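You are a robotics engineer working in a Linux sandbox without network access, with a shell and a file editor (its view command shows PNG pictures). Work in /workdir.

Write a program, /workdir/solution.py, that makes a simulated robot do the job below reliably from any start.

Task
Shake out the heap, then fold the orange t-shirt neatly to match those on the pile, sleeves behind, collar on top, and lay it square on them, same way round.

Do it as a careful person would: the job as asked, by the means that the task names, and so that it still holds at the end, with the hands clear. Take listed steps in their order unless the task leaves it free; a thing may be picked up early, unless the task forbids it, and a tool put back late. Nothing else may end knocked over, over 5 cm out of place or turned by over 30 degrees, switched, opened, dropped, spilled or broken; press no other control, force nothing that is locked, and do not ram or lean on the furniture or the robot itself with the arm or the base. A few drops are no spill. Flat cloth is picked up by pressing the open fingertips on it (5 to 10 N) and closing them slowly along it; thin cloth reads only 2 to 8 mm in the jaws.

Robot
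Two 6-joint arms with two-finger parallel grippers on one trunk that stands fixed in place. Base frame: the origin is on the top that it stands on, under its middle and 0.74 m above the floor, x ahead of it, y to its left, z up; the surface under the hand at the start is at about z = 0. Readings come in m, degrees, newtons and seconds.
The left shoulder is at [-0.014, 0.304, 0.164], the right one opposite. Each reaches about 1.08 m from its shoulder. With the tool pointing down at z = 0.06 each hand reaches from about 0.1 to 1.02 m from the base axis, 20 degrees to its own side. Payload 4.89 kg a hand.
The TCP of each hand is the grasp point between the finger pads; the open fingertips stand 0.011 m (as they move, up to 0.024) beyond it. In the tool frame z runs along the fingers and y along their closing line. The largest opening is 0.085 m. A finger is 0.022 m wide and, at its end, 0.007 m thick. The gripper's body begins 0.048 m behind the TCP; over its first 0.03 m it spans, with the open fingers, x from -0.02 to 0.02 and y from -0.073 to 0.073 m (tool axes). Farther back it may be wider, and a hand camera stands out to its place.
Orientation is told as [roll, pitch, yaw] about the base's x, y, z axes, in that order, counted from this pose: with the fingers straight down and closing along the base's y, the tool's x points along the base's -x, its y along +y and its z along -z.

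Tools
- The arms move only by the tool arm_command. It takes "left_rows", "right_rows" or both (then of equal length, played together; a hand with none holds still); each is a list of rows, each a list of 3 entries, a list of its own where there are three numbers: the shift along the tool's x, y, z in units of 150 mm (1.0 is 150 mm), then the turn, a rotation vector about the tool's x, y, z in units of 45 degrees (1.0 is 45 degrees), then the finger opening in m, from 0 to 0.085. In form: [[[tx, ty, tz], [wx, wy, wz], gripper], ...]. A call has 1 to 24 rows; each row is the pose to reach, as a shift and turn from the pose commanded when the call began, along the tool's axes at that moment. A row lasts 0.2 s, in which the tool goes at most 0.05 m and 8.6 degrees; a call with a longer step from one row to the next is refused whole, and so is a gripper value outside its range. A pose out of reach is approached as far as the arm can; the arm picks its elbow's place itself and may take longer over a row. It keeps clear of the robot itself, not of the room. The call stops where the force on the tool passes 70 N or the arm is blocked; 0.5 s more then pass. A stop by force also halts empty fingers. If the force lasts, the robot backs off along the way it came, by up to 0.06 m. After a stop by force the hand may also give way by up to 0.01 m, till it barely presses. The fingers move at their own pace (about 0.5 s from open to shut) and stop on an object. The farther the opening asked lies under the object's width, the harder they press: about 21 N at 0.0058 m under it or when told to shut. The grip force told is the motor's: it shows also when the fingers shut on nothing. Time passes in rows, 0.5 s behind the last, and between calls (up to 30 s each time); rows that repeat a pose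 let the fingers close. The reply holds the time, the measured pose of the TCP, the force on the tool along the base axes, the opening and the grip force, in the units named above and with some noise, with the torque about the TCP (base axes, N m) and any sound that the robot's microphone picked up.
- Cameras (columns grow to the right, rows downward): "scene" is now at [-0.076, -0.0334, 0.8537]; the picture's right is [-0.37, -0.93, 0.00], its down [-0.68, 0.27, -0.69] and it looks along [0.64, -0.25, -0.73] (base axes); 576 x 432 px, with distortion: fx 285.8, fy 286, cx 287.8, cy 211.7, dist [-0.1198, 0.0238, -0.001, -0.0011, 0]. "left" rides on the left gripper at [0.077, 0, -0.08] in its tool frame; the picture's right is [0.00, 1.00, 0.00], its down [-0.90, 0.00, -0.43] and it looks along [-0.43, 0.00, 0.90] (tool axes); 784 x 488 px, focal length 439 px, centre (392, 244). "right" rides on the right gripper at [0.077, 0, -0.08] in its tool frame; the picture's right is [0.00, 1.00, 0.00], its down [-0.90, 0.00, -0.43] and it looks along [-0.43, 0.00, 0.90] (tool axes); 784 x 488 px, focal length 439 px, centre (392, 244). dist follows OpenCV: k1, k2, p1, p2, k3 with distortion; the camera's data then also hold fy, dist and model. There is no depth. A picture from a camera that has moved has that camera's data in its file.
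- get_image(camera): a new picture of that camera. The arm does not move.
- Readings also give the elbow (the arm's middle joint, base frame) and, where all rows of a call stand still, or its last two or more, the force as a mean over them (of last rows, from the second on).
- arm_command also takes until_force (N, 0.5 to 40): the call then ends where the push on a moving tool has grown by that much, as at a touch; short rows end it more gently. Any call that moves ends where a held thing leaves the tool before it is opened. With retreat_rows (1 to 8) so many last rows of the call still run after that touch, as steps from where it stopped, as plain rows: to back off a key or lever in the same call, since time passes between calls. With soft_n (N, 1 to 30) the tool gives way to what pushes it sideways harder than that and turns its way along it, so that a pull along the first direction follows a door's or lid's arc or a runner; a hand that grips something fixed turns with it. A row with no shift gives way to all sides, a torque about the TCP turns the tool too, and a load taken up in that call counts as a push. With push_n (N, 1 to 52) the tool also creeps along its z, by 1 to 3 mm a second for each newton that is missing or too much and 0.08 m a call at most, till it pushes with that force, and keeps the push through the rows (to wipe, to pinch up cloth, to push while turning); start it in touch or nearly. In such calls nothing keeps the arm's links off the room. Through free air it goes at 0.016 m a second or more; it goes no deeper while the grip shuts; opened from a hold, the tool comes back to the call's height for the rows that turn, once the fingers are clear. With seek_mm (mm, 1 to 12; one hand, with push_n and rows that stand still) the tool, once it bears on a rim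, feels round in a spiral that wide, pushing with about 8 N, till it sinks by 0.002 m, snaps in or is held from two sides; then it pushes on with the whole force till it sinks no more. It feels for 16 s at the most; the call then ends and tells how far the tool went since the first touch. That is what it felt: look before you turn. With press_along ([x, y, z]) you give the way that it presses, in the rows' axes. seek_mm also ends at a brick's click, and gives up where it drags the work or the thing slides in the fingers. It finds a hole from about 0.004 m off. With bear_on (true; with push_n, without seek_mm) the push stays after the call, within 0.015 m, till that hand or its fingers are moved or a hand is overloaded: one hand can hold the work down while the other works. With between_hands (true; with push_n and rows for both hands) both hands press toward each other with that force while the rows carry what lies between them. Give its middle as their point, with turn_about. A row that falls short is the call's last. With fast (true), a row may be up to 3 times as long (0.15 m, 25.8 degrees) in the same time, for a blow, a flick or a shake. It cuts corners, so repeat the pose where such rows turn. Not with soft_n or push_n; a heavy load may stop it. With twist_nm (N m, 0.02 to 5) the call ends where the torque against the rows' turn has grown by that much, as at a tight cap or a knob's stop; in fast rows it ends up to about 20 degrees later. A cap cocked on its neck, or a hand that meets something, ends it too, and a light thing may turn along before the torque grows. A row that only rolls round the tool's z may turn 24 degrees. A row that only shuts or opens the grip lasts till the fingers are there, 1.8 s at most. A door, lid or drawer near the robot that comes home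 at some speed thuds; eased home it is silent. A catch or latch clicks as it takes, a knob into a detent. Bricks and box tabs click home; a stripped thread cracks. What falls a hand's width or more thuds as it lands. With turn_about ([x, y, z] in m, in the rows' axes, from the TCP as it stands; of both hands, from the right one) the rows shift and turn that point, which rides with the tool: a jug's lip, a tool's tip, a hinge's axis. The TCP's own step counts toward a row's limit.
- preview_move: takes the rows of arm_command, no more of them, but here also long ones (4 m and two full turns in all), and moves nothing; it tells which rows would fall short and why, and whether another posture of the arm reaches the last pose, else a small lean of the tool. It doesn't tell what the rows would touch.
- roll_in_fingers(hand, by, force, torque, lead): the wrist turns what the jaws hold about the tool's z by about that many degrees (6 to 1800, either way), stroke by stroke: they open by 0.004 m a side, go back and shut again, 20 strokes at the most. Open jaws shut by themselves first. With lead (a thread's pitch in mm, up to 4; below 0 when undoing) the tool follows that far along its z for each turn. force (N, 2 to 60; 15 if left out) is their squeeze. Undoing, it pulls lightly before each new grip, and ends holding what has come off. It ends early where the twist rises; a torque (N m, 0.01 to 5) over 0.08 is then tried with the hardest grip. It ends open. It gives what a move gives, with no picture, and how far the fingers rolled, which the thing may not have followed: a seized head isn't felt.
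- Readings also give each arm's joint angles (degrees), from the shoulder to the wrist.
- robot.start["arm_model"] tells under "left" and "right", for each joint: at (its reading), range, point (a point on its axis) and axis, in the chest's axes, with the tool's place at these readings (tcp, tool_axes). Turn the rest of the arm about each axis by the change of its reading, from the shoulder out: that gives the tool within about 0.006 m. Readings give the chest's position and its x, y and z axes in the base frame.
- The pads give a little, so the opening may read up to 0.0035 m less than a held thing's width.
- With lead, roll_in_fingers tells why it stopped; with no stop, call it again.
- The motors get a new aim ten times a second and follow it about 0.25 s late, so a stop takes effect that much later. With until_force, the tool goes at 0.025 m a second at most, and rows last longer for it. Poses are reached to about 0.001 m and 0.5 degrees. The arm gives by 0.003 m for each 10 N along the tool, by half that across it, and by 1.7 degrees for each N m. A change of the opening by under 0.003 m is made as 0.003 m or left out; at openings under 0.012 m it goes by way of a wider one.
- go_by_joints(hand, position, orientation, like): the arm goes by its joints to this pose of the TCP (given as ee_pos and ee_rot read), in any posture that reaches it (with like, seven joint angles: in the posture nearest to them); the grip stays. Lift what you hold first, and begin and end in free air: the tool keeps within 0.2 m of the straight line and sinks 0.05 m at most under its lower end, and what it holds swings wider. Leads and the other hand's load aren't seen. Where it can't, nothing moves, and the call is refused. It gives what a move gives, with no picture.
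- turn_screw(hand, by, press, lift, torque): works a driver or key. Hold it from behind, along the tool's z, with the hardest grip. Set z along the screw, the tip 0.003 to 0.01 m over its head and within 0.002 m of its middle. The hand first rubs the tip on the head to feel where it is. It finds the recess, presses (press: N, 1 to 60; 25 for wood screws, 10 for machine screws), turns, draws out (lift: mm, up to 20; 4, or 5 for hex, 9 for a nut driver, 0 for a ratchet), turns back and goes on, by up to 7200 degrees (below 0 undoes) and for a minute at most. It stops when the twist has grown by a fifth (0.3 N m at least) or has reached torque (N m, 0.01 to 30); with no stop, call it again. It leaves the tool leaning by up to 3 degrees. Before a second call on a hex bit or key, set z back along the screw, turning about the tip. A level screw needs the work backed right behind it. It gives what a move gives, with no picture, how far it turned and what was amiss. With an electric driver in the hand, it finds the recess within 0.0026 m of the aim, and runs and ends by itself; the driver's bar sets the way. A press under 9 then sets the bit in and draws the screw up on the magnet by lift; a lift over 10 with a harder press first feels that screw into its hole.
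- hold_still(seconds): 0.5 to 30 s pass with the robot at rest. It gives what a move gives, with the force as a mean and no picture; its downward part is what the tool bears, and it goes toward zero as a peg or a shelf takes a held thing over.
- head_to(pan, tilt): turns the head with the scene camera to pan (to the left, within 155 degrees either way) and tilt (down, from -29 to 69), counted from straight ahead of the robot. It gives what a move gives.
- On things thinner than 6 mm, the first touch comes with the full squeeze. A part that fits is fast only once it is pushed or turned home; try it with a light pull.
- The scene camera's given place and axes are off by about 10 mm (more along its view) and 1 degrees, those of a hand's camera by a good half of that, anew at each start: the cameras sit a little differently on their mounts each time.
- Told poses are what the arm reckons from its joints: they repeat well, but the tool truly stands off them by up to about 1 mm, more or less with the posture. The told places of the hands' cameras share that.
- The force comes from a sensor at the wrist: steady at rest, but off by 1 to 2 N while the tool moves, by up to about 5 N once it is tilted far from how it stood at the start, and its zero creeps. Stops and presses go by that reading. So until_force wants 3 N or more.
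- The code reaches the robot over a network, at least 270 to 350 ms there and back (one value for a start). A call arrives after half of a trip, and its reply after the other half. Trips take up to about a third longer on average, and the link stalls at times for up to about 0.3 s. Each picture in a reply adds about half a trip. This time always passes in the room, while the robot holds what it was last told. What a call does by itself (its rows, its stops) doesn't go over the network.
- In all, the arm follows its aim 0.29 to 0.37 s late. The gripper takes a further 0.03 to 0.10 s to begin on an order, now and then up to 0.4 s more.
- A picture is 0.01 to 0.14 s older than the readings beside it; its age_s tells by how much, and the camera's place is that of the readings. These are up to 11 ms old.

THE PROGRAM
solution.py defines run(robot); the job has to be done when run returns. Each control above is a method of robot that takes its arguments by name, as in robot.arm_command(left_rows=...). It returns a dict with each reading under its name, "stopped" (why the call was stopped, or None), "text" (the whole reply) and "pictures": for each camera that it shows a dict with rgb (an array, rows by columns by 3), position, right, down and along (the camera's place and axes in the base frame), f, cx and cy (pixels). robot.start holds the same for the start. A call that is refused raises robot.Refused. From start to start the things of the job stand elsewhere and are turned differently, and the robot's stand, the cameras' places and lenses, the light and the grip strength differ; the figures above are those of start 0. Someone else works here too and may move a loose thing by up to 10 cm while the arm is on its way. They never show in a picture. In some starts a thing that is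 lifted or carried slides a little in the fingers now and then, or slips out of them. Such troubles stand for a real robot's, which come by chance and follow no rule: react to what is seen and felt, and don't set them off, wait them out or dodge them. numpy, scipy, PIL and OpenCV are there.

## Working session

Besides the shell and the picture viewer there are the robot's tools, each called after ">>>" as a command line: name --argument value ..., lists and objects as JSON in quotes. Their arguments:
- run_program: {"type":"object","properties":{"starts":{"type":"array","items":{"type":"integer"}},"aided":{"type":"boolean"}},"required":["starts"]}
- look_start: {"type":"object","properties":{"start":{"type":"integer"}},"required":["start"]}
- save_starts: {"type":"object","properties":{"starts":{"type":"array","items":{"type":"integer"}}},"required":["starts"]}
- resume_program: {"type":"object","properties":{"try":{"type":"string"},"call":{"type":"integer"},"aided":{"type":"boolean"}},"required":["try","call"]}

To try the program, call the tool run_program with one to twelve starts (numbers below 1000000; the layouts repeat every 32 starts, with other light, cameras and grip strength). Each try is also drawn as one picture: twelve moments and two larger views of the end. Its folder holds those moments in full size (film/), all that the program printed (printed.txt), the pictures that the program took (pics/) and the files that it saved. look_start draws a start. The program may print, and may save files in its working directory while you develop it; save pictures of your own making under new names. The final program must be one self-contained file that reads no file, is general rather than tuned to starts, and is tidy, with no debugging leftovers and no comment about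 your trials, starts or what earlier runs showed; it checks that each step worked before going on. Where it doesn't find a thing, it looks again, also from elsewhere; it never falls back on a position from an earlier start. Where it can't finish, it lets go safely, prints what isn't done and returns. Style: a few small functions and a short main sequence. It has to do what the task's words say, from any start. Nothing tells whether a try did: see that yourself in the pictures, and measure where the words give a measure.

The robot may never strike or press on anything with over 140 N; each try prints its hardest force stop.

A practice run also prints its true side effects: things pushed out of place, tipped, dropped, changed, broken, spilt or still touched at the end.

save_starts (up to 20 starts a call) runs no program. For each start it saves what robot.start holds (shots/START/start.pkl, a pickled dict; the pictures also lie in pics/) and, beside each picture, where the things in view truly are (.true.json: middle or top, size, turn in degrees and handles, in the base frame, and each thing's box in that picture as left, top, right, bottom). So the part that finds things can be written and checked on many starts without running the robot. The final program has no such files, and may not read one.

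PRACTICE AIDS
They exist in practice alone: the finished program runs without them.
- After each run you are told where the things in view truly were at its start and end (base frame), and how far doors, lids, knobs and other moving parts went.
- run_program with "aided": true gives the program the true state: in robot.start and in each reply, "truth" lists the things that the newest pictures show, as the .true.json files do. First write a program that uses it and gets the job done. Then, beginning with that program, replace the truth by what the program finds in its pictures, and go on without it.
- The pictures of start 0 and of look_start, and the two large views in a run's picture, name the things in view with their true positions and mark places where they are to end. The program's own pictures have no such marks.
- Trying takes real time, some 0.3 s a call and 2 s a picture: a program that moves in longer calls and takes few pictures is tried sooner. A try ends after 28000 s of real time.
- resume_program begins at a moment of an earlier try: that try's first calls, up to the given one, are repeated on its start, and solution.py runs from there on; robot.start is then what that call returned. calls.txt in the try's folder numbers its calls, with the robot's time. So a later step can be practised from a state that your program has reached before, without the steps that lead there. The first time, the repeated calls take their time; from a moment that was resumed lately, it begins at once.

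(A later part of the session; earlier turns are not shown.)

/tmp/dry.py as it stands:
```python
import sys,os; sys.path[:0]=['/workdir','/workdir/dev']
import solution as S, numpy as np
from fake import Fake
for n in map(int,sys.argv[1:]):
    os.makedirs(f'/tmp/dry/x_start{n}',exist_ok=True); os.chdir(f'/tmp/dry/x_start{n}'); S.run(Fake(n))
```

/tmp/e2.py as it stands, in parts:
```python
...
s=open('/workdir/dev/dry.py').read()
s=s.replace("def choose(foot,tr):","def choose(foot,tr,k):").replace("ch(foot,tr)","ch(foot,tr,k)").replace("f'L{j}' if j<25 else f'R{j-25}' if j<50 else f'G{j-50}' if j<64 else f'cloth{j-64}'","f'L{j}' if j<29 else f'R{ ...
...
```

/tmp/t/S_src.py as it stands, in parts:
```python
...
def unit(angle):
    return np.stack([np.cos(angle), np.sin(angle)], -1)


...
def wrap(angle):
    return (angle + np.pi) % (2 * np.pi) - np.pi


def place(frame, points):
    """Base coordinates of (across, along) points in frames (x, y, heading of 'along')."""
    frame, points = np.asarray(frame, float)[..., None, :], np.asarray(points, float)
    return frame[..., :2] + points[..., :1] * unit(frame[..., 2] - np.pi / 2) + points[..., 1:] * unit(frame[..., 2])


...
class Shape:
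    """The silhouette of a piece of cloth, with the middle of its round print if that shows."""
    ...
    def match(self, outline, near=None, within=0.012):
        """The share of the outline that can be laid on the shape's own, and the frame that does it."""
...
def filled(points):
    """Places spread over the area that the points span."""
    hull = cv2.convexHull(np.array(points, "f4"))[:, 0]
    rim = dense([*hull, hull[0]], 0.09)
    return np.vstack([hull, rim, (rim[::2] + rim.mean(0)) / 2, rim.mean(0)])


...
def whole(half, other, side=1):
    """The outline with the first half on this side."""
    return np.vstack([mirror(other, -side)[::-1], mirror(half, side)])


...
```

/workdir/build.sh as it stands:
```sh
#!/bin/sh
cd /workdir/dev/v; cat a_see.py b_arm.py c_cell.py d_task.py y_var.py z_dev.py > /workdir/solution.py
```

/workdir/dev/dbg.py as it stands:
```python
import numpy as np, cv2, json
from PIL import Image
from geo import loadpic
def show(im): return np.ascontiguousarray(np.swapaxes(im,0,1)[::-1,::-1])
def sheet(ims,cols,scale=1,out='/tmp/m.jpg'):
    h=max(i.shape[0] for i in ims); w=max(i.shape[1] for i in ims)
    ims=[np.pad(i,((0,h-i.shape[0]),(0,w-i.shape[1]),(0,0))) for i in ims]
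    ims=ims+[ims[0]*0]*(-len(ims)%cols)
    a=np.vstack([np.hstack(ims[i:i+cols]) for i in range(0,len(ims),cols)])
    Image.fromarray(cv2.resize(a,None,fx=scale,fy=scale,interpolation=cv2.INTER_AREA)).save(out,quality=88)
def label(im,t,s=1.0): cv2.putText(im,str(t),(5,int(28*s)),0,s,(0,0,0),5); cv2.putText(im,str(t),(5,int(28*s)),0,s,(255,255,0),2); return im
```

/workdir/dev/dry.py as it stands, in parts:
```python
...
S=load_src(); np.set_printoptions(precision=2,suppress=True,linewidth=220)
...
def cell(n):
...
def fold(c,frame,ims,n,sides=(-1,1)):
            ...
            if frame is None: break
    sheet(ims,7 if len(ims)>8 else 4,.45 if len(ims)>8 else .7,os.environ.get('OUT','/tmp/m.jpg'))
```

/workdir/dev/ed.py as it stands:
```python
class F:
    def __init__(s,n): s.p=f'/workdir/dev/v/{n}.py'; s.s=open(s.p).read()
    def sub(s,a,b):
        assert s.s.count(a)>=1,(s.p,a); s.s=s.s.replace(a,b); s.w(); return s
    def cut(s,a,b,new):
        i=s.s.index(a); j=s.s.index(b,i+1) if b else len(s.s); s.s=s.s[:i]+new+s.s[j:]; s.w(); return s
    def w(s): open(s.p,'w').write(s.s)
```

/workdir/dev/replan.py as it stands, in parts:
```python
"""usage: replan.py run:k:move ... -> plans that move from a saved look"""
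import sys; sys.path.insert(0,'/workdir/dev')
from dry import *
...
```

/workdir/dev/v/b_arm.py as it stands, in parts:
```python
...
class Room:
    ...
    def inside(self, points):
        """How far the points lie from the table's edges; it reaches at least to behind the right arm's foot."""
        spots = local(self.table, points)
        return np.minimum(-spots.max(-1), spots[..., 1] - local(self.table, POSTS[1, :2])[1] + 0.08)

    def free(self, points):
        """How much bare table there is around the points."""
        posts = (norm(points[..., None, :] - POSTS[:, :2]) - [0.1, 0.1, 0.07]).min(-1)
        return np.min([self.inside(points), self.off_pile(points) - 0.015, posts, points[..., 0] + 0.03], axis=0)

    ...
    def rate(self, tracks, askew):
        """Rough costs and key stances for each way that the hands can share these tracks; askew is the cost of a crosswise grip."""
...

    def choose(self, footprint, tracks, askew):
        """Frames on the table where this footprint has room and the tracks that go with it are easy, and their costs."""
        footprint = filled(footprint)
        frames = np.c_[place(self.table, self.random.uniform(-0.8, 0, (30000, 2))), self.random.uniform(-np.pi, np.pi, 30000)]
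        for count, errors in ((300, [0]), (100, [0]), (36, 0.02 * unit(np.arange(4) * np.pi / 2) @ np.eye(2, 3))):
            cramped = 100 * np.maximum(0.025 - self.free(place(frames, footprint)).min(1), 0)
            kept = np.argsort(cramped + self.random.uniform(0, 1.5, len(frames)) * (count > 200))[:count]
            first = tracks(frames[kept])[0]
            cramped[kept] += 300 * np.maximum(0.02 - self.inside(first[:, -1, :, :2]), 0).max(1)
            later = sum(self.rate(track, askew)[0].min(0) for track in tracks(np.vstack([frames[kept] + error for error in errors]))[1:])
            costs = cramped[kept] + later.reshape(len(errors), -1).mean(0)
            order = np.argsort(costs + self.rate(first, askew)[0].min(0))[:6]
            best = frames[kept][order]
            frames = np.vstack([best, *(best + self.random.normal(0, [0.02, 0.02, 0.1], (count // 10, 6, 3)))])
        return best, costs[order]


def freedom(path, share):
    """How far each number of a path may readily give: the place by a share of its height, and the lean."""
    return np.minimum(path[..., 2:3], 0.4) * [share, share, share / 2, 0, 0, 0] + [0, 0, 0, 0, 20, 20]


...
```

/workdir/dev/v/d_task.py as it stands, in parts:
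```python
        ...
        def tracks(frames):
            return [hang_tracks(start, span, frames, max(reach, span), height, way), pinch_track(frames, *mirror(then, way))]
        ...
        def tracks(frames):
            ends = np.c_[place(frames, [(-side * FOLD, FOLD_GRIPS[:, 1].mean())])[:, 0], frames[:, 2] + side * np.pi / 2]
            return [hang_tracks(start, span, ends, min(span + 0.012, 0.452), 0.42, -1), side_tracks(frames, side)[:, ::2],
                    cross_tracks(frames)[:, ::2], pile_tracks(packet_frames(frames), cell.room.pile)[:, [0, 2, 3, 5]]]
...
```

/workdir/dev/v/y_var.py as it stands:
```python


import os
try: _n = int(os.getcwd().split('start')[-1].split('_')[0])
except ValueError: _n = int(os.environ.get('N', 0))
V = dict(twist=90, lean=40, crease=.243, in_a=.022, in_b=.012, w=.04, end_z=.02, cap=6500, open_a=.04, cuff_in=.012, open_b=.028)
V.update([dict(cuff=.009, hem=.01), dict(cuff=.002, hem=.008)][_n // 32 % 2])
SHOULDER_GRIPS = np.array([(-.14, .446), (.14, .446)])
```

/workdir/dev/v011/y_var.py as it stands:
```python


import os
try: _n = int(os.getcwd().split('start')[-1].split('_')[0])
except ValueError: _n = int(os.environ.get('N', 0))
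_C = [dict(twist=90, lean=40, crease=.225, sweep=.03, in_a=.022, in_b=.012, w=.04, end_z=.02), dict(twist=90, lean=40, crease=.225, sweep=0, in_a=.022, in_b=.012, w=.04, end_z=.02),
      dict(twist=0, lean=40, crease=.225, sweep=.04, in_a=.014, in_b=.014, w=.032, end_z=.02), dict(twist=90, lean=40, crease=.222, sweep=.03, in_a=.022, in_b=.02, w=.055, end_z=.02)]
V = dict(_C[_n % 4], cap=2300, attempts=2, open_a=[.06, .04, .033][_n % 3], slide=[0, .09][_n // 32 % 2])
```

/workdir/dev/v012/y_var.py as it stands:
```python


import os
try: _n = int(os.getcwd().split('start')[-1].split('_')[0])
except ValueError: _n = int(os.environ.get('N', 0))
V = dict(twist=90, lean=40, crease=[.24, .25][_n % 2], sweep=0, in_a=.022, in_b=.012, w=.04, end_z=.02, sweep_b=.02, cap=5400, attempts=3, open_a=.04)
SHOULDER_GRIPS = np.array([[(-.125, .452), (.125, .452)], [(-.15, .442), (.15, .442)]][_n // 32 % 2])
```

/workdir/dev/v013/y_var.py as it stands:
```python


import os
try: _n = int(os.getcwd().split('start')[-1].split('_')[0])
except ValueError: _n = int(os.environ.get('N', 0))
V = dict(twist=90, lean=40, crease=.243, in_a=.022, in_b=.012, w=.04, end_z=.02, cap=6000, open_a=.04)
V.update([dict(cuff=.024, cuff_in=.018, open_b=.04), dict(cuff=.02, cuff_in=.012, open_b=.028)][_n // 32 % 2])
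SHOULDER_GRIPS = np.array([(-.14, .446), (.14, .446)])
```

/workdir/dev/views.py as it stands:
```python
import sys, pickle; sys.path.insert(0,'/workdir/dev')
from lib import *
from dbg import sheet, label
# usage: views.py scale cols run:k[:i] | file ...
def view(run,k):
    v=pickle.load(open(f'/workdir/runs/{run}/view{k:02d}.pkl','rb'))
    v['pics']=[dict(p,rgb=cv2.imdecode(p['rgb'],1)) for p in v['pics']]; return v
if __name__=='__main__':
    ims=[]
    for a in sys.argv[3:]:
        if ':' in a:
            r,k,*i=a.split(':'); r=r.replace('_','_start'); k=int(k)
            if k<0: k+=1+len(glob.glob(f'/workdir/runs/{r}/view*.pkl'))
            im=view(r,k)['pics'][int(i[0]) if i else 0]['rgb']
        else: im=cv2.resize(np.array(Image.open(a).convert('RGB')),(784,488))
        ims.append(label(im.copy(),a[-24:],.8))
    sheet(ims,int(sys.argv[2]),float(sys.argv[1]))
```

```bash
cd /workdir; (timeout 560 python3 dev/replan.py 013_282:4:ends 013_282:6:ends 013_282:7:side 013_282:9:shoulders 013_282:10:side 013_282:11:side 013_282:12:shoulders 013_282:12:side 013_282:17:shoulders 013_282:19:shoulders 013_282:20:side 013_282:8:side > /tmp/d1.txt 2>&1 &  OUT=/tmp/m2.jpg timeout 560 python3 dev/replan.py 013_273:8:shoulders 013_273:13:shoulders 013_273:17:shoulders 013_273:19:shoulders 013_295:13:shoulders 013_295:27:shoulders 013_316:6:shoulders 013_300:5:shoulders 013_307:6:shoulders 013_262:6:shoulders 013_304:12:A 013_273:21:A > /tmp/d2.txt 2>&1; wait); cat /tmp/d1.txt /tmp/d2.txt
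```

```text
013_282:4:ends
    ends ch 7.4 (3.8s) ch 0.4 (3.6s) pl#8 21 -0.006 (12,11.5s) tw00 worst 0.006 36s cpu 20
      travel 0.39 dir -175.0 lean [ 18.11 -44.99] inside [0.18 0.11]
013_282:6:ends
    ends ch 6.3 (3.6s) ch 0.0 (4.5s) pl#1 10 0.002 (12,8.9s) tw00 worst 0.009 32s cpu 18
      travel 0.4 dir -2.0 lean [31.75 15.34] inside [0.02 0.02]
013_282:7:side
    side ch 3.9 (5.2s) ch 6.7 (5.1s) pl#6 9 0.005 (12,8.8s) tw00 worst 0.007 29s cpu 20
      travel 0.53 dir -78.0 lean [ 0.07 -5.33] inside [0.03 0.18]
013_282:9:shoulders
    shoulders ch 3.8 (4.0s) ch 1.7 (3.4s) pl#7 19 0.000 (12,17.3s) tw00 worst -0.004 28s cpu 26
      travel 0.46 dir -18.0 lean [20.15 25.78] inside [0.05 0.1 ]
013_282:10:side
    side ch 6.3 (3.9s) ch 4.6 (4.1s) pl#4 8 0.007 (12,9.5s) tw00 worst 0.009 33s cpu 19
      travel 0.53 dir -76.0 lean [7.22 1.65] inside [0.03 0.19]
013_282:11:side
    side ch 1.3 (4.3s) ch 6.5 (3.7s) best -0.044 at 12 cloth19 [  0.04  -0.01   0.51 -89.07  33.85  24.04] [  0.05  -0.4    0.51   0.93  23.89 -43.04] TROUBLE the arms cannot make that move worst 0.037 1s cpu 27
013_282:12:shoulders
    shoulders ch 2.2 (4.0s) ch 3.8 (4.6s) pl#9 14 0.007 (12,13.5s) tw00 worst 0.007 40s cpu 23
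      travel 0.5 dir -75.0 lean [ -7.35 -13.22] inside [0.05 0.14]
013_282:12:side
    side ch 6.5 (3.9s) ch 4.3 (5.2s) pl#8 17 -0.005 (12,14.8s) tw00 worst 0.002 37s cpu 25
      travel 0.5 dir -119.0 lean [-17.97  -2.91] inside [0.04 0.2 ]
013_282:17:shoulders
    shoulders ch 2.1 (4.1s) ch 1.4 (4.0s) pl#9 14 -0.000 (12,15.0s) tw00 worst 0.009 34s cpu 25
      travel 0.47 dir -17.0 lean [20.24 22.82] inside [0.04 0.09]
013_282:19:shoulders
    shoulders ch 1.7 (5.2s) ch 3.5 (4.1s) best -0.017 at 3 R18 [ 0.16 -0.05  0.   93.68 -0.12  1.85] [ 0.18 -0.33  0.   93.68 -2.54 39.59] TROUBLE the arms cannot make that move worst 0.037 1s cpu 23
013_282:20:side
    side ch 1.2 (4.1s) ch 6.5 (3.8s) best -0.047 at 12 cloth19 [-0.01 -0.07  0.53 98.47 45.55 18.59] [  0.05  -0.46   0.53   8.47  16.22 -27.75] TROUBLE the arms cannot make that move worst 0.037 1s cpu 18
013_282:8:side
    side ch 5.3 (4.0s) ch 7.3 (4.0s) best -0.016 at 3 L1 [   0.34    0.04    0.   -139.44   -0.62   -0.53] [ 0.1  -0.16  0.   40.56 19.42 16.62] TROUBLE the arms cannot make that move worst 0.037 1s cpu 22
013_273:8:shoulders
    shoulders ch 0.7 (3.3s) ch 1.9 (3.3s) pl#6 4 0.001 (1,1.6s) tw00 worst -0.001 44s cpu 15
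      travel 0.49 dir 146.0 lean [19.63 19.48] inside [0.2  0.04]
013_273:13:shoulders
    shoulders ch 0.7 (4.3s) ch 1.9 (3.3s) pl#7 4 0.002 (2,2.1s) tw00 worst 0.006 37s cpu 11
      travel 0.49 dir 147.0 lean [20.61 19.43] inside [0.2  0.05]
013_273:17:shoulders
    shoulders ch 1.2 (5.3s) ch 2.1 (4.8s) pl#9 5 0.008 (12,10.1s) tw00 worst 0.004 35s cpu 21
      travel 0.49 dir -41.0 lean [14.67  9.15] inside [0.07 0.2 ]
013_273:19:shoulders
    shoulders ch 1.2 (4.8s) ch 1.8 (4.0s) pl#0 3 0.010 (1,1.0s) tw00 worst -0.0 33s cpu 10
      travel 0.49 dir -39.0 lean [14.32  9.62] inside [0.05 0.21]
013_295:13:shoulders
    shoulders ch 0.0 (3.0s) ch 0.5 (4.0s) pl#8 4 0.008 (12,14.4s) tw00 worst 0.01 32s cpu 23
      travel 0.5 dir -68.0 lean [-11.3    3.93] inside [0.23 0.12]
013_295:27:shoulders
    shoulders ch 0.0 (2.9s) ch 0.0 (3.1s) pl#9 4 0.008 (4,4.0s) tw00 worst 0.011 32s cpu 10
      travel 0.47 dir 122.0 lean [24.07  3.82] inside [0.16 0.3 ]
013_316:6:shoulders
    shoulders ch 0.0 (4.4s) ch 0.0 (4.0s) pl#6 2 0.010 (1,0.7s) tw00 worst 0.012 35s cpu 10
      travel 0.5 dir -34.0 lean [-4.32  0.18] inside [0.14 0.08]
013_300:5:shoulders
    shoulders ch 0.0 (3.2s) ch 0.0 (4.4s) pl#6 1 0.009 (1,1.3s) tw00 worst 0.012 34s cpu 9
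      travel 0.5 dir -22.0 lean [8.5  4.94] inside [0.13 0.09]
013_307:6:shoulders
    shoulders ch 0.4 (4.3s) ch 0.1 (4.2s) pl#0 1 0.010 (1,1.2s) tw00 worst 0.012 31s cpu 11
      travel 0.49 dir 6.0 lean [20.22  6.35] inside [0.07 0.13]
013_262:6:shoulders
    shoulders ch 0.7 (2.9s) ch 0.0 (3.0s) pl#0 1 0.009 (1,0.9s) tw00 worst 0.012 31s cpu 8
      travel 0.5 dir 4.0 lean [20.09  7.23] inside [0.06 0.14]
013_304:12:A
    A ch 14.9 (12.8s) ch 2.7 (8.7s) pl#7 11 0.005 (12,13.3s) tw00 worst 0.006 31s cpu 36
      travel 0.42 dir 83.0 lean [21.95 18.18] inside [0.05 0.21]
013_273:21:A
    A ch 6.4 (10.2s) ch 4.6 (10.9s) pl#10 21 -0.012 (12,13.6s) tw00 worst 0.007 37s cpu 36
      travel 0.37 dir 51.0 lean [24.  22.9] inside [0.3  0.03]
```

```bash
cd /workdir; python3 - <<'E'
import sys; sys.path.insert(0,'/workdir/dev')
from ed import F
F('b_arm').cut("    def choose(self","def freedom(",'''    def choose(self, footprint, tracks, askew):
        """Six frames on the table where this footprint has room and the tracks that go with it are easy, and their costs."""
        footprint = filled(footprint)
        frames = np.dstack([place(self.table, self.random.uniform(-0.8, 0, (5000, 6, 2))), self.random.uniform(-np.pi, np.pi, (5000, 6))])
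        for count, errors in ((50, [0]), (17, [0]), (6, 0.02 * unit(np.arange(4) * np.pi / 2) @ np.eye(2, 3))):
            cramped = 100 * np.maximum(0.025 - self.free(place(frames, footprint)).min(-1), 0)
            kept = np.argsort(cramped + self.random.uniform(0, 1.5, cramped.shape), axis=0)[:count], np.arange(6)
            frames, first = frames[kept].reshape(-1, 3), tracks(frames[kept].reshape(-1, 3))[0]
            later = sum(self.rate(track, askew)[0].min(0) for track in tracks(np.vstack([frames + error for error in errors]))[1:])
            overhang = 300 * np.maximum(0.02 - self.inside(first[:, -1, :, :2]), 0).max(1)
            costs = cramped[kept].ravel() + overhang + later.reshape(len(errors), -1).mean(0)
            total = costs + self.rate(first, askew)[0].min(0)
            outdone = ((total < total[:, None]) & (abs(wrap(frames[:, 2] - frames[:, 2:])) < 0.4)).sum(1) > 2
            order = np.argsort(total + 10 * outdone)[:6]
            best = frames[order]
            frames = best + self.random.normal(0, [0.02, 0.02, 0.1], (count // 2 + 1, 6, 3)) * np.linspace(0, 1.2, count // 2 + 1)[:, None, None]
        return best, costs[order]


''')
E
sed -n '/def choose/,/def freedom/p' dev/v/b_arm.py | tail -8
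(timeout 560 python3 dev/replan.py 013_282:4:ends 013_282:6:ends 013_282:7:side 013_282:9:shoulders 013_282:10:side 013_282:11:side 013_282:12:shoulders 013_282:12:side 013_282:17:shoulders 013_282:19:shoulders 013_282:20:side 013_282:8:side > /tmp/d1.txt 2>&1 &  OUT=/tmp/m2.jpg timeout 560 python3 dev/replan.py 013_273:8:shoulders 013_273:13:shoulders 013_273:17:shoulders 013_273:19:shoulders 013_295:13:shoulders 013_295:27:shoulders 013_316:6:shoulders 013_300:5:shoulders 013_307:6:shoulders 013_262:6:shoulders 013_304:12:A 013_273:21:A > /tmp/d2.txt 2>&1; wait); cat /tmp/d1.txt /tmp/d2.txt
```

```text
            outdone = ((total < total[:, None]) & (abs(wrap(frames[:, 2] - frames[:, 2:])) < 0.4)).sum(1) > 2
            order = np.argsort(total + 10 * outdone)[:6]
            best = frames[order]
            frames = best + self.random.normal(0, [0.02, 0.02, 0.1], (count // 2 + 1, 6, 3)) * np.linspace(0, 1.2, count // 2 + 1)[:, None, None]
        return best, costs[order]


def freedom(path, share):
013_282:4:ends
    ends ch 6.3 (4.1s) ch 0.0 (4.1s) pl#2 11 -0.002 (12,10.6s) tw01 worst 0.009 32s cpu 20
      travel 0.4 dir -2.0 lean [34.21 16.03] inside [0.02 0.03]
013_282:6:ends
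    ends ch 6.3 (4.7s) ch 0.0 (4.3s) pl#0 9 0.000 (12,11.1s) tw00 worst 0.009 32s cpu 21
      travel 0.41 dir -2.0 lean [27.52 15.5 ] inside [0.01 0.02]
013_282:7:side
    side ch 4.1 (6.1s) ch 6.8 (4.4s) pl#7 10 0.005 (12,8.1s) tw00 worst 0.007 36s cpu 20
      travel 0.53 dir -77.0 lean [-0.83 -6.92] inside [0.02 0.17]
013_282:9:shoulders
    shoulders ch 2.1 (3.5s) ch 0.6 (4.0s) pl#6 17 -0.000 (12,14.5s) tw00 worst 0.002 34s cpu 23
      travel 0.47 dir -19.0 lean [20.   20.97] inside [0.05 0.11]
013_282:10:side
    side ch 7.1 (5.0s) ch 7.0 (4.3s) pl#2 8 0.007 (12,10.4s) tw00 worst 0.009 37s cpu 21
      travel 0.53 dir -73.0 lean [8.55 2.  ] inside [0.02 0.2 ]
013_282:11:side
    side ch 1.3 (4.5s) ch 6.9 (3.6s) pl#7 9 0.002 (21,16.8s) tw00 worst 0.003 29s cpu 26
      travel 0.53 dir -77.0 lean [ 3.31 -2.8 ] inside [0.03 0.19]
013_282:12:shoulders
    shoulders ch 2.2 (3.8s) ch 5.6 (3.9s) pl#10 17 -0.002 (12,13.5s) tw00 worst 0.007 38s cpu 23
      travel 0.46 dir -15.0 lean [20.89 22.32] inside [0.02 0.07]
013_282:12:side
    side ch 6.8 (6.2s) ch 5.4 (4.6s) pl#9 26 -0.008 (12,12.3s) tw00 worst -0.004 30s cpu 24
      travel 0.48 dir 91.0 lean [11.21 19.04] inside [0.05 0.16]
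013_282:17:shoulders
    shoulders ch 1.9 (4.2s) ch 2.3 (5.9s) pl#7 19 -0.003 (12,14.2s) tw00 worst 0.009 35s cpu 25
      travel 0.46 dir -16.0 lean [20.83 25.27] inside [0.05 0.09]
013_282:19:shoulders
    shoulders ch 2.2 (3.9s) ch 5.6 (3.9s) pl#0 13 0.000 (12,6.7s) tw00 worst -0.001 38s cpu 15
      travel 0.47 dir 151.0 lean [19.68  6.24] inside [0.18 0.04]
013_282:20:side
    side ch 1.1 (3.9s) ch 5.8 (3.6s) pl#4 18 -0.011 (20,9.9s) tw10 worst -0.011 39s cpu 18
      travel 0.53 dir -77.0 lean [ 0.3  -7.36] inside [0.02 0.17]
013_282:8:side
    side ch 5.2 (4.0s) ch 6.8 (4.1s) best -0.016 at 3 L0 [ 0.34  0.04  0.   40.56 -2.6  -2.23] [ 0.1  -0.16  0.   40.56 21.83 18.68] TROUBLE the arms cannot make that move worst 0.037 1s cpu 21
013_273:8:shoulders
    shoulders ch 0.3 (3.7s) ch 1.1 (3.8s) pl#6 3 0.009 (1,1.6s) tw00 worst 0.001 32s cpu 10
      travel 0.49 dir 142.0 lean [19.28 11.18] inside [0.23 0.05]
013_273:13:shoulders
    shoulders ch 0.3 (5.1s) ch 1.8 (4.2s) pl#7 3 0.010 (2,2.3s) tw00 worst 0.002 37s cpu 12
      travel 0.49 dir 144.0 lean [20.84 11.82] inside [0.22 0.05]
013_273:17:shoulders
    shoulders ch 0.8 (4.5s) ch 2.1 (6.0s) pl#11 5 0.008 (12,11.3s) tw00 worst -0.002 35s cpu 22
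      travel 0.49 dir -38.0 lean [15.94 10.97] inside [0.05 0.21]
013_273:19:shoulders
    shoulders ch 0.3 (4.0s) ch 0.9 (5.3s) pl#0 3 0.010 (1,1.3s) tw00 worst 0.002 35s cpu 12
      travel 0.49 dir -39.0 lean [14.31  8.73] inside [0.06 0.2 ]
013_295:13:shoulders
    shoulders ch 0.0 (3.3s) ch 0.0 (3.3s) pl#9 3 0.008 (4,4.0s) tw00 worst 0.009 32s cpu 11
      travel 0.47 dir 126.0 lean [22.86 12.51] inside [0.16 0.29]
013_295:27:shoulders
    shoulders ch 0.0 (5.1s) ch 0.0 (5.4s) pl#7 3 0.008 (2,2.0s) tw00 worst 0.009 32s cpu 13
      travel 0.47 dir 126.0 lean [23.09 12.5 ] inside [0.16 0.29]
013_316:6:shoulders
    shoulders ch 0.0 (3.4s) ch 0.3 (3.8s) pl#6 1 0.008 (1,1.1s) tw00 worst 0.012 34s cpu 9
      travel 0.5 dir -1.0 lean [20.01  8.52] inside [0.07 0.14]
013_300:5:shoulders
    shoulders ch 0.0 (4.8s) ch 0.0 (4.2s) pl#6 1 0.011 (1,1.2s) tw00 worst 0.012 34s cpu 11
      travel 0.5 dir -14.0 lean [14.23  1.35] inside [0.09 0.08]
013_307:6:shoulders
    shoulders ch 0.7 (2.8s) ch 0.0 (3.5s) pl#0 1 0.009 (1,1.1s) tw00 worst 0.012 38s cpu 8
      travel 0.49 dir 4.0 lean [20.21  7.23] inside [0.06 0.14]
013_262:6:shoulders
    shoulders ch 0.5 (3.8s) ch 0.0 (4.6s) pl#0 1 0.008 (1,0.8s) tw00 worst 0.012 37s cpu 10
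      travel 0.5 dir -7.0 lean [20.    6.25] inside [0.08 0.13]
013_304:12:A
    A ch 15.1 (8.4s) ch 5.6 (11.1s) pl#0 9 -0.001 (12,12.8s) tw00 worst 0.0 23s cpu 33
      travel 0.45 dir -3.0 lean [20.31 14.35] inside [0.02 0.04]
013_273:21:A
    A ch 6.6 (10.7s) ch 4.2 (9.8s) pl#0 9 -0.004 (12,13.0s) tw00 worst -0.004 39s cpu 40
      travel 0.44 dir -119.0 lean [16.52 25.94] inside [0.04 0.24]
```

```bash
cd /workdir; python3 - <<'E'
import sys; sys.path.insert(0,'/workdir/dev')
from ed import F
F('b_arm').sub("((50, [0]), (17, [0]), (6, 0.02","((60, [0]), (24, [0]), (16, [0]), (7, 0.02")
E
for k in 208 241; do grep -B12 '>> turn_over' runs/012_start$k/log.txt | grep picture | tail -1; done
cat > /tmp/t/d26.py <<'E'
import sys; sys.path.insert(0,'/workdir/dev')
from dry import *
from views import view
ims=[]
for a in sys.argv[1:]:
    r,k,seed=a.split(':'); run=r.replace('_','_start'); v=view(run,int(k)); n=int(r.split('_')[1])%32
    m=np.unpackbits(v['mask'])[:850*700].reshape(850,700)>0; s=S.Shape(m,np.zeros_like(m)); fr=s.match(S.whole(S.BODY,S.BODY),within=.02)[1]
    c=cell(n); c.room.table,c.room.pile,c.room.pile_size=v['table'],v['pile'],v['size']; c.room.random=np.random.default_rng(int(seed)); print(a); fold(c,fr,ims,n)
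sheet(ims,6,.5,os.environ.get('OUT','/tmp/m.jpg'))
E
(timeout 570 python3 /tmp/t/d26.py 013_304:12:{0,1,2} 013_282:11:{0,1,2} > /tmp/d1.txt 2>&1 &  OUT=/tmp/m2.jpg timeout 570 python3 /tmp/t/d26.py 013_273:21:{0,1,2} 013_282:12:{3,4} 013_273:14:0 > /tmp/d2.txt 2>&1; wait); cat /tmp/d1.txt /tmp/d2.txt | cut -c1-200
```

```text
013_304:12:0
    A ch 13.0 (11.9s) ch 5.4 (12.0s) pl#7 10 0.005 (12,13.8s) tw00 worst 0.006 31s cpu 38
    B pl#0 2 0.010 (5,5.9s) tw00 worst 0.009 30s cpu 7
    C pl#0 3 0.010 (1,1.2s) tw00 worst 0.012 27s cpu 2
    D pl#0 0 0.015 (1,0.1s) tw00 worst 0.015 29s cpu 0
013_304:12:1
    A ch 12.2 (14.3s) ch 5.5 (11.4s) pl#6 37 -0.008 (12,12.4s) tw00 worst -0.006 31s cpu 39
    B pl#0 3 0.009 (12,14.5s) tw10 worst 0.011 26s cpu 15
    C pl#0 5 0.006 (1,0.9s) tw00 worst 0.006 27s cpu 2
    D pl#0 0 0.011 (1,0.3s) tw00 worst 0.012 30s cpu 1
013_304:12:2
    A ch 14.0 (14.6s) ch 3.9 (10.7s) pl#0 9 -0.001 (12,8.6s) tw00 worst 0.001 32s cpu 34
    B pl#0 5 0.009 (12,9.5s) tw00 worst 0.009 25s cpu 10
    C pl#0 4 0.010 (12,8.7s) tw11 worst 0.011 19s cpu 9
    D pl#0 0 0.015 (1,0.0s) tw00 worst 0.015 31s cpu 0
013_282:11:0
    A ch 9.2 (14.9s) ch 19.2 (11.3s) pl#4 50 -0.010 (12,6.8s) tw00 worst -0.018 37s cpu 33
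    B pl#0 2 0.010 (1,0.7s) tw00 worst 0.01 31s cpu 1
    C pl#0 40 -0.012 (12,11.4s) tw00 worst -0.014 29s cpu 13
    D pl#0 2 0.009 (1,0.7s) tw00 worst 0.008 31s cpu 1
013_282:11:1
    A ch 9.8 (15.8s) ch 8.4 (11.8s) pl#9 11 0.004 (18,13.6s) tw00 worst 0.008 32s cpu 42
    B pl#0 5 0.005 (12,10.6s) tw00 worst 0.005 18s cpu 11
    C pl#0 13 0.005 (12,13.9s) tw01 worst 0.005 31s cpu 15
    D pl#0 1 0.011 (1,1.1s) tw00 worst 0.011 30s cpu 2
013_282:11:2
    A ch 9.9 (12.6s) ch 19.6 (11.7s) pl#6 14 0.001 (13,8.3s) tw00 worst 0.008 32s cpu 33
    B pl#0 4 0.008 (12,11.7s) tw00 worst 0.009 27s cpu 12
    C pl#0 15 0.005 (12,12.5s) tw00 worst 0.005 31s cpu 14
    D pl#0 1 0.010 (1,1.2s) tw00 worst 0.01 30s cpu 2
013_273:21:0
    A ch 6.7 (11.5s) ch 5.3 (11.6s) pl#2 12 -0.003 (12,14.4s) tw00 worst -0.003 39s cpu 44
    B pl#0 1 0.011 (1,0.7s) tw00 worst 0.003 33s cpu 2
    C pl#0 8 0.008 (12,9.3s) tw00 worst 0.008 28s cpu 10
    D pl#0 1 0.012 (1,0.6s) tw00 worst 0.012 32s cpu 1
013_273:21:1
    A ch 6.7 (10.7s) ch 4.9 (13.1s) pl#2 13 -0.003 (12,13.8s) tw00 worst -0.003 39s cpu 45
    B pl#0 1 0.011 (1,0.8s) tw00 worst 0.004 33s cpu 2
    C pl#0 7 0.009 (12,9.7s) tw00 worst 0.008 29s cpu 10
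    D pl#0 1 0.012 (1,0.7s) tw00 worst 0.013 32s cpu 1
013_273:21:2
    A ch 7.2 (10.6s) ch 5.7 (13.0s) pl#4 14 -0.004 (12,13.7s) tw00 worst -0.004 43s cpu 41
    B pl#0 0 0.012 (3,2.0s) tw00 worst 0.003 33s cpu 3
    C pl#0 7 0.009 (12,10.6s) tw00 worst 0.009 28s cpu 11
    D pl#0 1 0.012 (1,0.5s) tw00 worst 0.013 32s cpu 1
013_282:12:3
    A ch 9.8 (10.8s) ch 19.7 (14.6s) pl#4 36 -0.009 (12,12.8s) tw00 worst -0.001 36s cpu 39
    B pl#0 1 0.011 (2,0.9s) tw00 worst 0.011 31s cpu 1
    C pl#0 15 -0.004 (12,8.8s) tw00 worst -0.004 29s cpu 10
    D pl#0 1 0.011 (1,0.6s) tw00 worst 0.011 31s cpu 1
013_282:12:4
    A ch 9.9 (12.0s) ch 19.9 (16.0s) pl#3 35 -0.008 (12,14.3s) tw00 worst -0.001 35s cpu 43
    B pl#0 2 0.010 (1,0.9s) tw00 worst 0.01 31s cpu 2
    C pl#0 14 0.000 (12,12.6s) tw00 worst 0.0 29s cpu 14
    D pl#0 1 0.011 (1,0.8s) tw00 worst 0.011 32s cpu 1
013_273:14:0
    A ch 6.7 (10.8s) ch 7.8 (12.4s) pl#0 7 -0.003 (12,14.0s) tw00 worst -0.003 31s cpu 42
    B pl#0 1 0.011 (1,0.9s) tw00 worst 0.003 33s cpu 2
    C pl#0 7 0.009 (12,13.2s) tw00 worst 0.009 29s cpu 14
    D pl#0 1 0.012 (1,0.4s) tw00 worst 0.012 32s cpu 1
```

```bash
cd /workdir; sh build.sh; (timeout 570 python3 dev/dry.py 0 1 2 3 4 5 7 8 > /tmp/d1.txt 2>&1 &  OUT=/tmp/m2.jpg timeout 570 python3 dev/dry.py 9 10 11 14 15 18 22 23 29 > /tmp/d2.txt 2>&1; wait); cat /tmp/d1.txt /tmp/d2.txt | cut -c1-150 | awk '/^[0-9]/{printf "\n%s:",$0; next} {gsub(/\([^)]*\)/,""); gsub(/cpu [0-9]+/,""); gsub(/ +/," "); printf "%s |",$0}'
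```

```text
0: A ch 7.3 ch 7.0 pl#8 7 0.006 tw00 worst 0.006 37s  | B pl#0 2 0.012 tw00 worst 0.011 23s  | C pl#0 21 -0.009 tw00 worst -0.001 31s  | D pl#0 0 0.012 tw00 worst 0.013 28s  |
1: A ch 5.3 ch 4.5 pl#7 10 0.006 tw00 worst 0.006 33s  | B pl#0 1 0.012 tw00 worst 0.012 22s  | C pl#0 11 0.001 tw00 worst 0.005 31s  | D pl#0 0 0.012 tw00 worst 0.012 28s  |
2: A ch 2.8 ch 3.0 pl#6 4 0.008 tw00 worst 0.009 36s  | B pl#0 1 0.012 tw00 worst 0.012 22s  | C pl#0 6 -0.002 tw00 worst -0.003 30s  | D pl#0 0 0.012 tw00 worst 0.012 30s  |
3: A ch 2.3 ch 2.3 pl#6 2 0.010 tw00 worst 0.01 36s  | B pl#0 1 0.012 tw00 worst 0.012 22s  | C pl#0 4 0.002 tw00 worst 0.006 29s  | D pl#0 0 0.012 tw00 worst 0.013 29s  |
4: A ch 2.0 ch 1.3 pl#0 3 0.010 tw00 worst 0.009 30s  | B pl#0 1 0.011 tw00 worst 0.011 23s  | C pl#0 1 0.011 tw00 worst 0.01 22s  | D pl#0 0 0.012 tw00 worst 0.012 28s  |
5: A ch 1.0 ch 1.2 pl#6 6 0.008 tw00 worst 0.008 36s  | B pl#0 0 0.012 tw00 worst 0.012 20s  | C pl#0 3 0.002 tw00 worst 0.006 28s  | D pl#0 1 0.012 tw00 worst 0.012 33s  |
7: A ch 3.3 ch 2.3 pl#0 4 0.009 tw00 worst 0.009 30s  | B pl#0 1 0.011 tw00 worst 0.011 22s  | C pl#0 2 0.009 tw00 worst 0.009 22s  | D pl#0 0 0.012 tw00 worst 0.012 29s  |
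8: A ch 3.3 ch 2.5 pl#0 3 0.009 tw00 worst 0.009 30s  | B pl#0 1 0.011 tw00 worst 0.012 23s  | C pl#0 2 0.010 tw00 worst 0.01 22s  | D pl#0 1 0.011 tw00 worst 0.012 35s  |
9: A ch 5.7 ch 5.2 pl#6 9 0.006 tw00 worst 0.006 32s  | B pl#0 1 0.011 tw00 worst 0.011 22s  | C pl#0 12 0.001 tw00 worst -0.001 30s  | D pl#0 0 0.012 tw00 worst 0.012 28s  |
10: A ch 2.3 ch 0.8 pl#3 12 -0.007 tw00 worst -0.006 37s  | B pl#0 3 -0.001 tw00 worst -0.001 19s  | C pl#0 3 0.004 tw00 worst 0.004 22s  | D pl#0 0 0.012 tw00 worst 0.012 27s  |
11: A ch 1.5 ch 1.6 pl#0 5 0.007 tw00 worst 0.006 33s  | B pl#0 1 0.011 tw00 worst 0.011 22s  | C pl#0 0 0.012 tw00 worst 0.012 28s  | D pl#0 1 0.011 tw00 worst 0.012 34s  |
14: A ch 2.0 ch 0.5 pl#1 3 0.008 tw00 worst 0.008 30s  | B pl#0 1 0.011 tw00 worst 0.012 23s  | C pl#0 1 0.011 tw00 worst 0.011 21s  | D pl#0 0 0.011 tw00 worst 0.012 35s  |
15: A ch 1.4 ch 2.0 pl#0 5 0.004 tw00 worst 0.002 32s  | B pl#0 1 0.011 tw00 worst 0.011 19s  | C pl#0 7 -0.002 tw00 worst -0.002 22s  | D pl#0 0 0.012 tw00 worst 0.012 29s  |
18: A ch 2.1 ch 1.5 pl#0 3 0.009 tw00 worst 0.009 30s  | B pl#0 1 0.011 tw00 worst 0.011 23s  | C pl#0 2 0.009 tw00 worst 0.009 22s  | D pl#0 0 0.011 tw00 worst 0.012 28s  |
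22: A ch 3.3 ch 4.2 pl#0 4 0.009 tw00 worst 0.011 30s  | B pl#0 1 0.011 tw00 worst 0.011 23s  | C pl#0 2 0.011 tw00 worst 0.01 22s  | D pl#0 0 0.012 tw00 worst 0.012 28s  |
23: A ch 0.9 ch 1.3 pl#8 4 0.008 tw00 worst 0.008 36s  | B pl#0 0 0.012 tw00 worst 0.012 26s  | C pl#0 2 0.008 tw00 worst 0.008 23s  | D pl#0 0 0.011 tw00 worst 0.012 33s  |
29: A ch 1.1 ch 1.0 pl#0 2 0.009 tw00 worst 0.009 30s  | B pl#0 1 0.011 tw00 worst 0.011 22s  | C pl#0 2 0.011 tw00 worst 0.012 22s  | D pl#0 0 0.012 tw00 worst 0.012 28s  |
```

```bash
cd /workdir; sh build.sh; python3 -c "
import importlib.util as u; s=u.spec_from_file_location('s','solution.py'); m=u.module_from_spec(s); s.loader.exec_module(m); print('ok', m.V)"; ls runs | tail -3; grep -n "hold_still\|outdone\|awkward" solution.py
```

```text
ok {'twist': 90, 'lean': 40, 'crease': 0.243, 'in_a': 0.022, 'in_b': 0.012, 'w': 0.04, 'end_z': 0.02, 'cap': 6500, 'open_a': 0.04, 'cuff_in': 0.012, 'open_b': 0.028, 'cuff': 0.009, 'hem': 0.01}
013_start307
013_start313
013_start316
334:def awkward(leans):
427:                cost = shortfall(gaps) + awkward(leans) * (0.1 if 0 < key < poses.shape[1] - 1 else 1)
465:            cost = cost / 10 - 200 * min(gap, 0) + crossing(path) + awkward((path - wished)[[STEPS, -1], :, 4:]).sum()
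486:            outdone = ((total < total[:, None]) & (abs(wrap(frames[:, 2] - frames[:, 2:])) < 0.4)).sum(1) > 2
487:            order = np.argsort(total + 10 * outdone)[:6]
1005:    cell.robot.hold_still(seconds=0.8)
```

>>> run_program --starts '[320,330,336,344,346,350,361,367,369,372,379,383]'

```text
start 320: the program ran to its end; ended at 236 s after 81 calls; force stops 0; side effects: none; picture: runs/014_start320/film.png
truly, at the start (base frame, m): orange t-shirt middle [0.45, -0.391, 0.002], its own corners (two of the hem, then the upper outer ends) [[0.502, -0.705, 0.002], [0.762, -0.449, 0.003], [0.557, -0.109, 0.003], [0.165, -0.494, 0.003]], the middle of its top edge [0.293, -0.232, 0.002], 100% lying open; folded orange t-shirt middle [0.253, 0.147, 0.031], turned 135.0 degrees; folded orange t-shirt middle [0.249, 0.139, 0.01], turned 132.0 degrees
truly, at the end (base frame, m): orange t-shirt middle [0.264, 0.161, 0.052], its own corners (two of the hem, then the upper outer ends) [[0.225, 0.024, 0.054], [0.097, 0.156, 0.043], [0.274, 0.104, 0.054], [0.214, 0.181, 0.047]], the middle of its top edge [0.18, 0.073, 0.046], 30% lying open; folded orange t-shirt middle [0.253, 0.147, 0.031], turned 135.0 degrees; folded orange t-shirt middle [0.249, 0.139, 0.01], turned 132.0 degrees
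The shirt lies folded on the pile.

start 330: the program ran to its end; ended at 1417 s after 461 calls; force stops 0; side effects: none; picture: runs/014_start330/film.png
truly, at the start (base frame, m): orange t-shirt middle [0.453, -0.311, 0.002], its own corners (two of the hem, then the upper outer ends) [[0.508, -0.623, 0.002], [0.765, -0.365, 0.003], [0.556, -0.027, 0.003], [0.169, -0.416, 0.003]], the middle of its top edge [0.294, -0.153, 0.002], 100% lying open; folded orange t-shirt middle [0.282, 0.173, 0.031], turned 129.0 degrees
truly, at the end (base frame, m): orange t-shirt middle [0.29, 0.182, 0.054], its own corners (two of the hem, then the upper outer ends) [[0.233, 0.053, 0.049], [0.129, 0.191, 0.04], [0.3, 0.147, 0.053], [0.246, 0.204, 0.054]], the middle of its top edge [0.193, 0.115, 0.047], 29% lying open; folded orange t-shirt middle [0.282, 0.173, 0.031], turned 129.0 degrees; folded orange t-shirt middle [0.273, 0.169, 0.01], turned 126.0 degrees
This attempt failed: the shirt does not lie square on the pile.
This attempt failed: the shirt does not lie square on the pile.
The shirt lies folded on the pile.

start 336: the program ran to its end; ended at 1178 s after 334 calls; force stops 0; side effects: none; picture: runs/014_start336/film.png
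truly, at the start (base frame, m): orange t-shirt middle [0.423, -0.253, 0.038], its own corners (two of the hem, then the upper outer ends) [[0.411, -0.187, 0.002], [0.441, -0.232, 0.002], [0.429, -0.36, 0.001], [0.351, -0.239, 0.001]], the middle of its top edge [0.414, -0.293, 0.052], 16% lying open; folded orange t-shirt middle [0.518, 0.147, 0.031], turned 82.0 degrees; folded orange t-shirt middle [0.508, 0.151, 0.01], turned 79.0 degrees
truly, at the end (base frame, m): orange t-shirt middle [0.535, 0.137, 0.054], its own corners (two of the hem, then the upper outer ends) [[0.393, 0.072, 0.051], [0.422, 0.226, 0.048], [0.49, 0.095, 0.058], [0.531, 0.183, 0.053]], the middle of its top edge [0.42, 0.132, 0.05], 28% lying open; folded orange t-shirt middle [0.518, 0.147, 0.031], turned 82.0 degrees; folded orange t-shirt middle [0.508, 0.151, 0.01], turned 79.0 degrees
The shirt lies folded on the pile.

start 344: the program ran to its end; ended at 616 s after 194 calls; force stops 0; side effects: none; picture: runs/014_start344/film.png
truly, at the start (base frame, m): orange t-shirt middle [0.478, -0.162, 0.038], its own corners (two of the hem, then the upper outer ends) [[0.423, -0.125, 0.002], [0.476, -0.135, 0.002], [0.558, -0.234, 0.001], [0.417, -0.204, 0.001]], the middle of its top edge [0.5, -0.197, 0.052], 16% lying open
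truly, at the end (base frame, m): orange t-shirt middle [0.262, 0.186, 0.053], its own corners (two of the hem, then the upper outer ends) [[0.237, 0.059, 0.048], [0.092, 0.172, 0.045], [0.256, 0.139, 0.046], [0.219, 0.202, 0.052]], the middle of its top edge [0.181, 0.091, 0.05], 29% lying open; folded orange t-shirt middle [0.258, 0.177, 0.031], turned 138.0 degrees; folded orange t-shirt middle [0.255, 0.167, 0.01], turned 135.0 degrees
The shirt lies folded on the pile.

start 346: the program ran to its end; ended at 846 s after 240 calls; force stops 0; side effects: none; picture: runs/014_start346/film.png
truly, at the start (base frame, m): orange t-shirt middle [0.343, -0.252, 0.035], its own corners (two of the hem, then the upper outer ends) [[0.262, -0.245, 0.002], [0.339, -0.23, 0.002], [0.36, -0.348, 0.001], [0.283, -0.177, 0.004]], the middle of its top edge [0.422, -0.306, 0.001], 17% lying open; folded orange t-shirt middle [0.413, 0.165, 0.031], turned 86.0 degrees; folded orange t-shirt middle [0.404, 0.166, 0.01], turned 83.0 degrees
truly, at the end (base frame, m): orange t-shirt middle [0.42, 0.17, 0.055], its own corners (two of the hem, then the upper outer ends) [[0.303, 0.094, 0.052], [0.347, 0.28, 0.029], [0.373, 0.139, 0.046], [0.381, 0.206, 0.066]], the middle of its top edge [0.295, 0.171, 0.042], 29% lying open; folded orange t-shirt middle [0.413, 0.165, 0.031], turned 85.0 degrees; folded orange t-shirt middle [0.403, 0.166, 0.01], turned 83.0 degrees
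The shirt lies folded on the pile.

start 350: the program ran to its end; ended at 399 s after 127 calls; force stops 0; side effects: none; picture: runs/014_start350/film.png
truly, at the start (base frame, m): orange t-shirt middle [0.443, -0.127, 0.038], its own corners (two of the hem, then the upper outer ends) [[0.388, -0.089, 0.002], [0.441, -0.1, 0.002], [0.523, -0.199, 0.001], [0.382, -0.169, 0.001]], the middle of its top edge [0.465, -0.161, 0.052], 16% lying open
truly, at the end (base frame, m): orange t-shirt middle [0.216, 0.252, 0.054], its own corners (two of the hem, then the upper outer ends) [[0.187, 0.142, 0.048], [0.084, 0.242, 0.011], [0.193, 0.21, 0.047], [0.168, 0.239, 0.055]], the middle of its top edge [0.137, 0.158, 0.043], 29% lying open; folded orange t-shirt middle [0.209, 0.23, 0.031], turned 141.0 degrees; folded orange t-shirt middle [0.206, 0.215, 0.01], turned 139.0 degrees
The shirt lies folded on the pile.

start 361: the program ran to its end; ended at 238 s after 83 calls; force stops 0; side effects: none; picture: runs/014_start361/film.png
truly, at the start (base frame, m): orange t-shirt middle [0.459, -0.368, 0.002], its own corners (two of the hem, then the upper outer ends) [[0.516, -0.68, 0.002], [0.772, -0.42, 0.003], [0.561, -0.084, 0.003], [0.176, -0.475, 0.003]], the middle of its top edge [0.299, -0.211, 0.002], 100% lying open
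truly, at the end (base frame, m): orange t-shirt middle [0.252, 0.109, 0.054], its own corners (two of the hem, then the upper outer ends) [[0.257, -0.052, 0.043], [0.149, 0.076, 0.058], [0.248, 0.058, 0.054], [0.183, 0.092, 0.051]], the middle of its top edge [0.166, 0.018, 0.037], 30% lying open; folded orange t-shirt middle [0.247, 0.099, 0.01], turned 135.0 degrees
The shirt lies folded on the pile.

start 367: the program ran to its end; ended at 225 s after 76 calls; force stops 0; side effects: none; picture: runs/014_start367/film.png
truly, at the start (base frame, m): orange t-shirt middle [0.458, -0.307, 0.002], its own corners (two of the hem, then the upper outer ends) [[0.515, -0.619, 0.002], [0.771, -0.36, 0.003], [0.561, -0.022, 0.003], [0.175, -0.413, 0.003]], the middle of its top edge [0.299, -0.149, 0.002], 100% lying open; folded orange t-shirt middle [0.264, 0.185, 0.031], turned 141.0 degrees; folded orange t-shirt middle [0.261, 0.17, 0.01], turned 138.0 degrees
truly, at the end (base frame, m): orange t-shirt middle [0.26, 0.188, 0.053], its own corners (two of the hem, then the upper outer ends) [[0.239, 0.087, 0.048], [0.128, 0.169, 0.047], [0.272, 0.133, 0.046], [0.187, 0.171, 0.062]], the middle of its top edge [0.163, 0.099, 0.03], 30% lying open
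The shirt lies folded on the pile.

start 369: the program ran to its end; ended at 854 s after 252 calls; force stops 0; side effects: none; picture: runs/014_start369/film.png
truly, at the start (base frame, m): orange t-shirt middle [0.377, -0.318, 0.035], its own corners (two of the hem, then the upper outer ends) [[0.458, -0.325, 0.002], [0.381, -0.34, 0.002], [0.36, -0.222, 0.001], [0.437, -0.393, 0.004]], the middle of its top edge [0.298, -0.264, 0.001], 17% lying open; folded orange t-shirt middle [0.452, 0.127, 0.031], turned 95.0 degrees; folded orange t-shirt middle [0.44, 0.119, 0.01], turned 92.0 degrees
truly, at the end (base frame, m): orange t-shirt middle [0.468, 0.134, 0.056], its own corners (two of the hem, then the upper outer ends) [[0.377, 0.063, 0.046], [0.375, 0.226, 0.052], [0.421, 0.094, 0.051], [0.431, 0.16, 0.057]], the middle of its top edge [0.34, 0.135, 0.043], 28% lying open; folded orange t-shirt middle [0.452, 0.127, 0.031], turned 95.0 degrees; folded orange t-shirt middle [0.44, 0.119, 0.01], turned 92.0 degrees
The shirt lies folded on the pile.

start 372: the program ran to its end; ended at 486 s after 159 calls; force stops 0; side effects: none; picture: runs/014_start372/film.png
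truly, at the start (base frame, m): orange t-shirt middle [0.54, -0.191, 0.038], its own corners (two of the hem, then the upper outer ends) [[0.595, -0.229, 0.002], [0.542, -0.218, 0.002], [0.46, -0.119, 0.001], [0.601, -0.149, 0.001]], the middle of its top edge [0.518, -0.156, 0.052], 16% lying open; folded orange t-shirt middle [0.277, 0.172, 0.031], turned 129.0 degrees; folded orange t-shirt middle [0.269, 0.167, 0.01], turned 127.0 degrees
truly, at the end (base frame, m): orange t-shirt middle [0.28, 0.179, 0.053], its own corners (two of the hem, then the upper outer ends) [[0.222, 0.062, 0.05], [0.127, 0.199, 0.05], [0.279, 0.14, 0.047], [0.219, 0.187, 0.054]], the middle of its top edge [0.186, 0.095, 0.043], 30% lying open; folded orange t-shirt middle [0.277, 0.172, 0.031], turned 129.0 degrees; folded orange t-shirt middle [0.269, 0.167, 0.01], turned 127.0 degrees
The shirt lies folded on the pile.

start 379: the program ran to its end; ended at 707 s after 226 calls; force stops 0; side effects: none; picture: runs/014_start379/film.png
truly, at the start (base frame, m): orange t-shirt middle [0.505, -0.155, 0.038], its own corners (two of the hem, then the upper outer ends) [[0.56, -0.193, 0.002], [0.507, -0.183, 0.002], [0.425, -0.084, 0.001], [0.566, -0.114, 0.001]], the middle of its top edge [0.483, -0.121, 0.052], 16% lying open; folded orange t-shirt middle [0.256, 0.171, 0.031], turned 137.0 degrees; folded orange t-shirt middle [0.253, 0.162, 0.01], turned 134.0 degrees
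truly, at the end (base frame, m): orange t-shirt middle [0.258, 0.182, 0.054], its own corners (two of the hem, then the upper outer ends) [[0.217, 0.052, 0.051], [0.128, 0.141, 0.047], [0.281, 0.13, 0.051], [0.198, 0.191, 0.058]], the middle of its top edge [0.164, 0.109, 0.048], 27% lying open; folded orange t-shirt middle [0.256, 0.171, 0.031], turned 137.0 degrees; folded orange t-shirt middle [0.253, 0.162, 0.01], turned 134.0 degrees
The shirt lies folded on the pile.

start 383: the program ran to its end; ended at 509 s after 165 calls; force stops 0; side effects: none; picture: runs/014_start383/film.png
truly, at the start (base frame, m): orange t-shirt middle [0.443, -0.127, 0.038], its own corners (two of the hem, then the upper outer ends) [[0.388, -0.089, 0.002], [0.441, -0.1, 0.002], [0.523, -0.199, 0.001], [0.382, -0.169, 0.001]], the middle of its top edge [0.465, -0.161, 0.052], 16% lying open; folded orange t-shirt middle [0.214, 0.22, 0.031], turned 142.0 degrees
truly, at the end (base frame, m): orange t-shirt middle [0.221, 0.232, 0.054], its own corners (two of the hem, then the upper outer ends) [[0.21, 0.077, 0.06], [0.1, 0.195, 0.055], [0.23, 0.194, 0.057], [0.173, 0.246, 0.047]], the middle of its top edge [0.142, 0.142, 0.049], 29% lying open; folded orange t-shirt middle [0.214, 0.22, 0.031], turned 142.0 degrees; folded orange t-shirt middle [0.212, 0.204, 0.01], turned 140.0 degrees
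The shirt lies folded on the pile.
```

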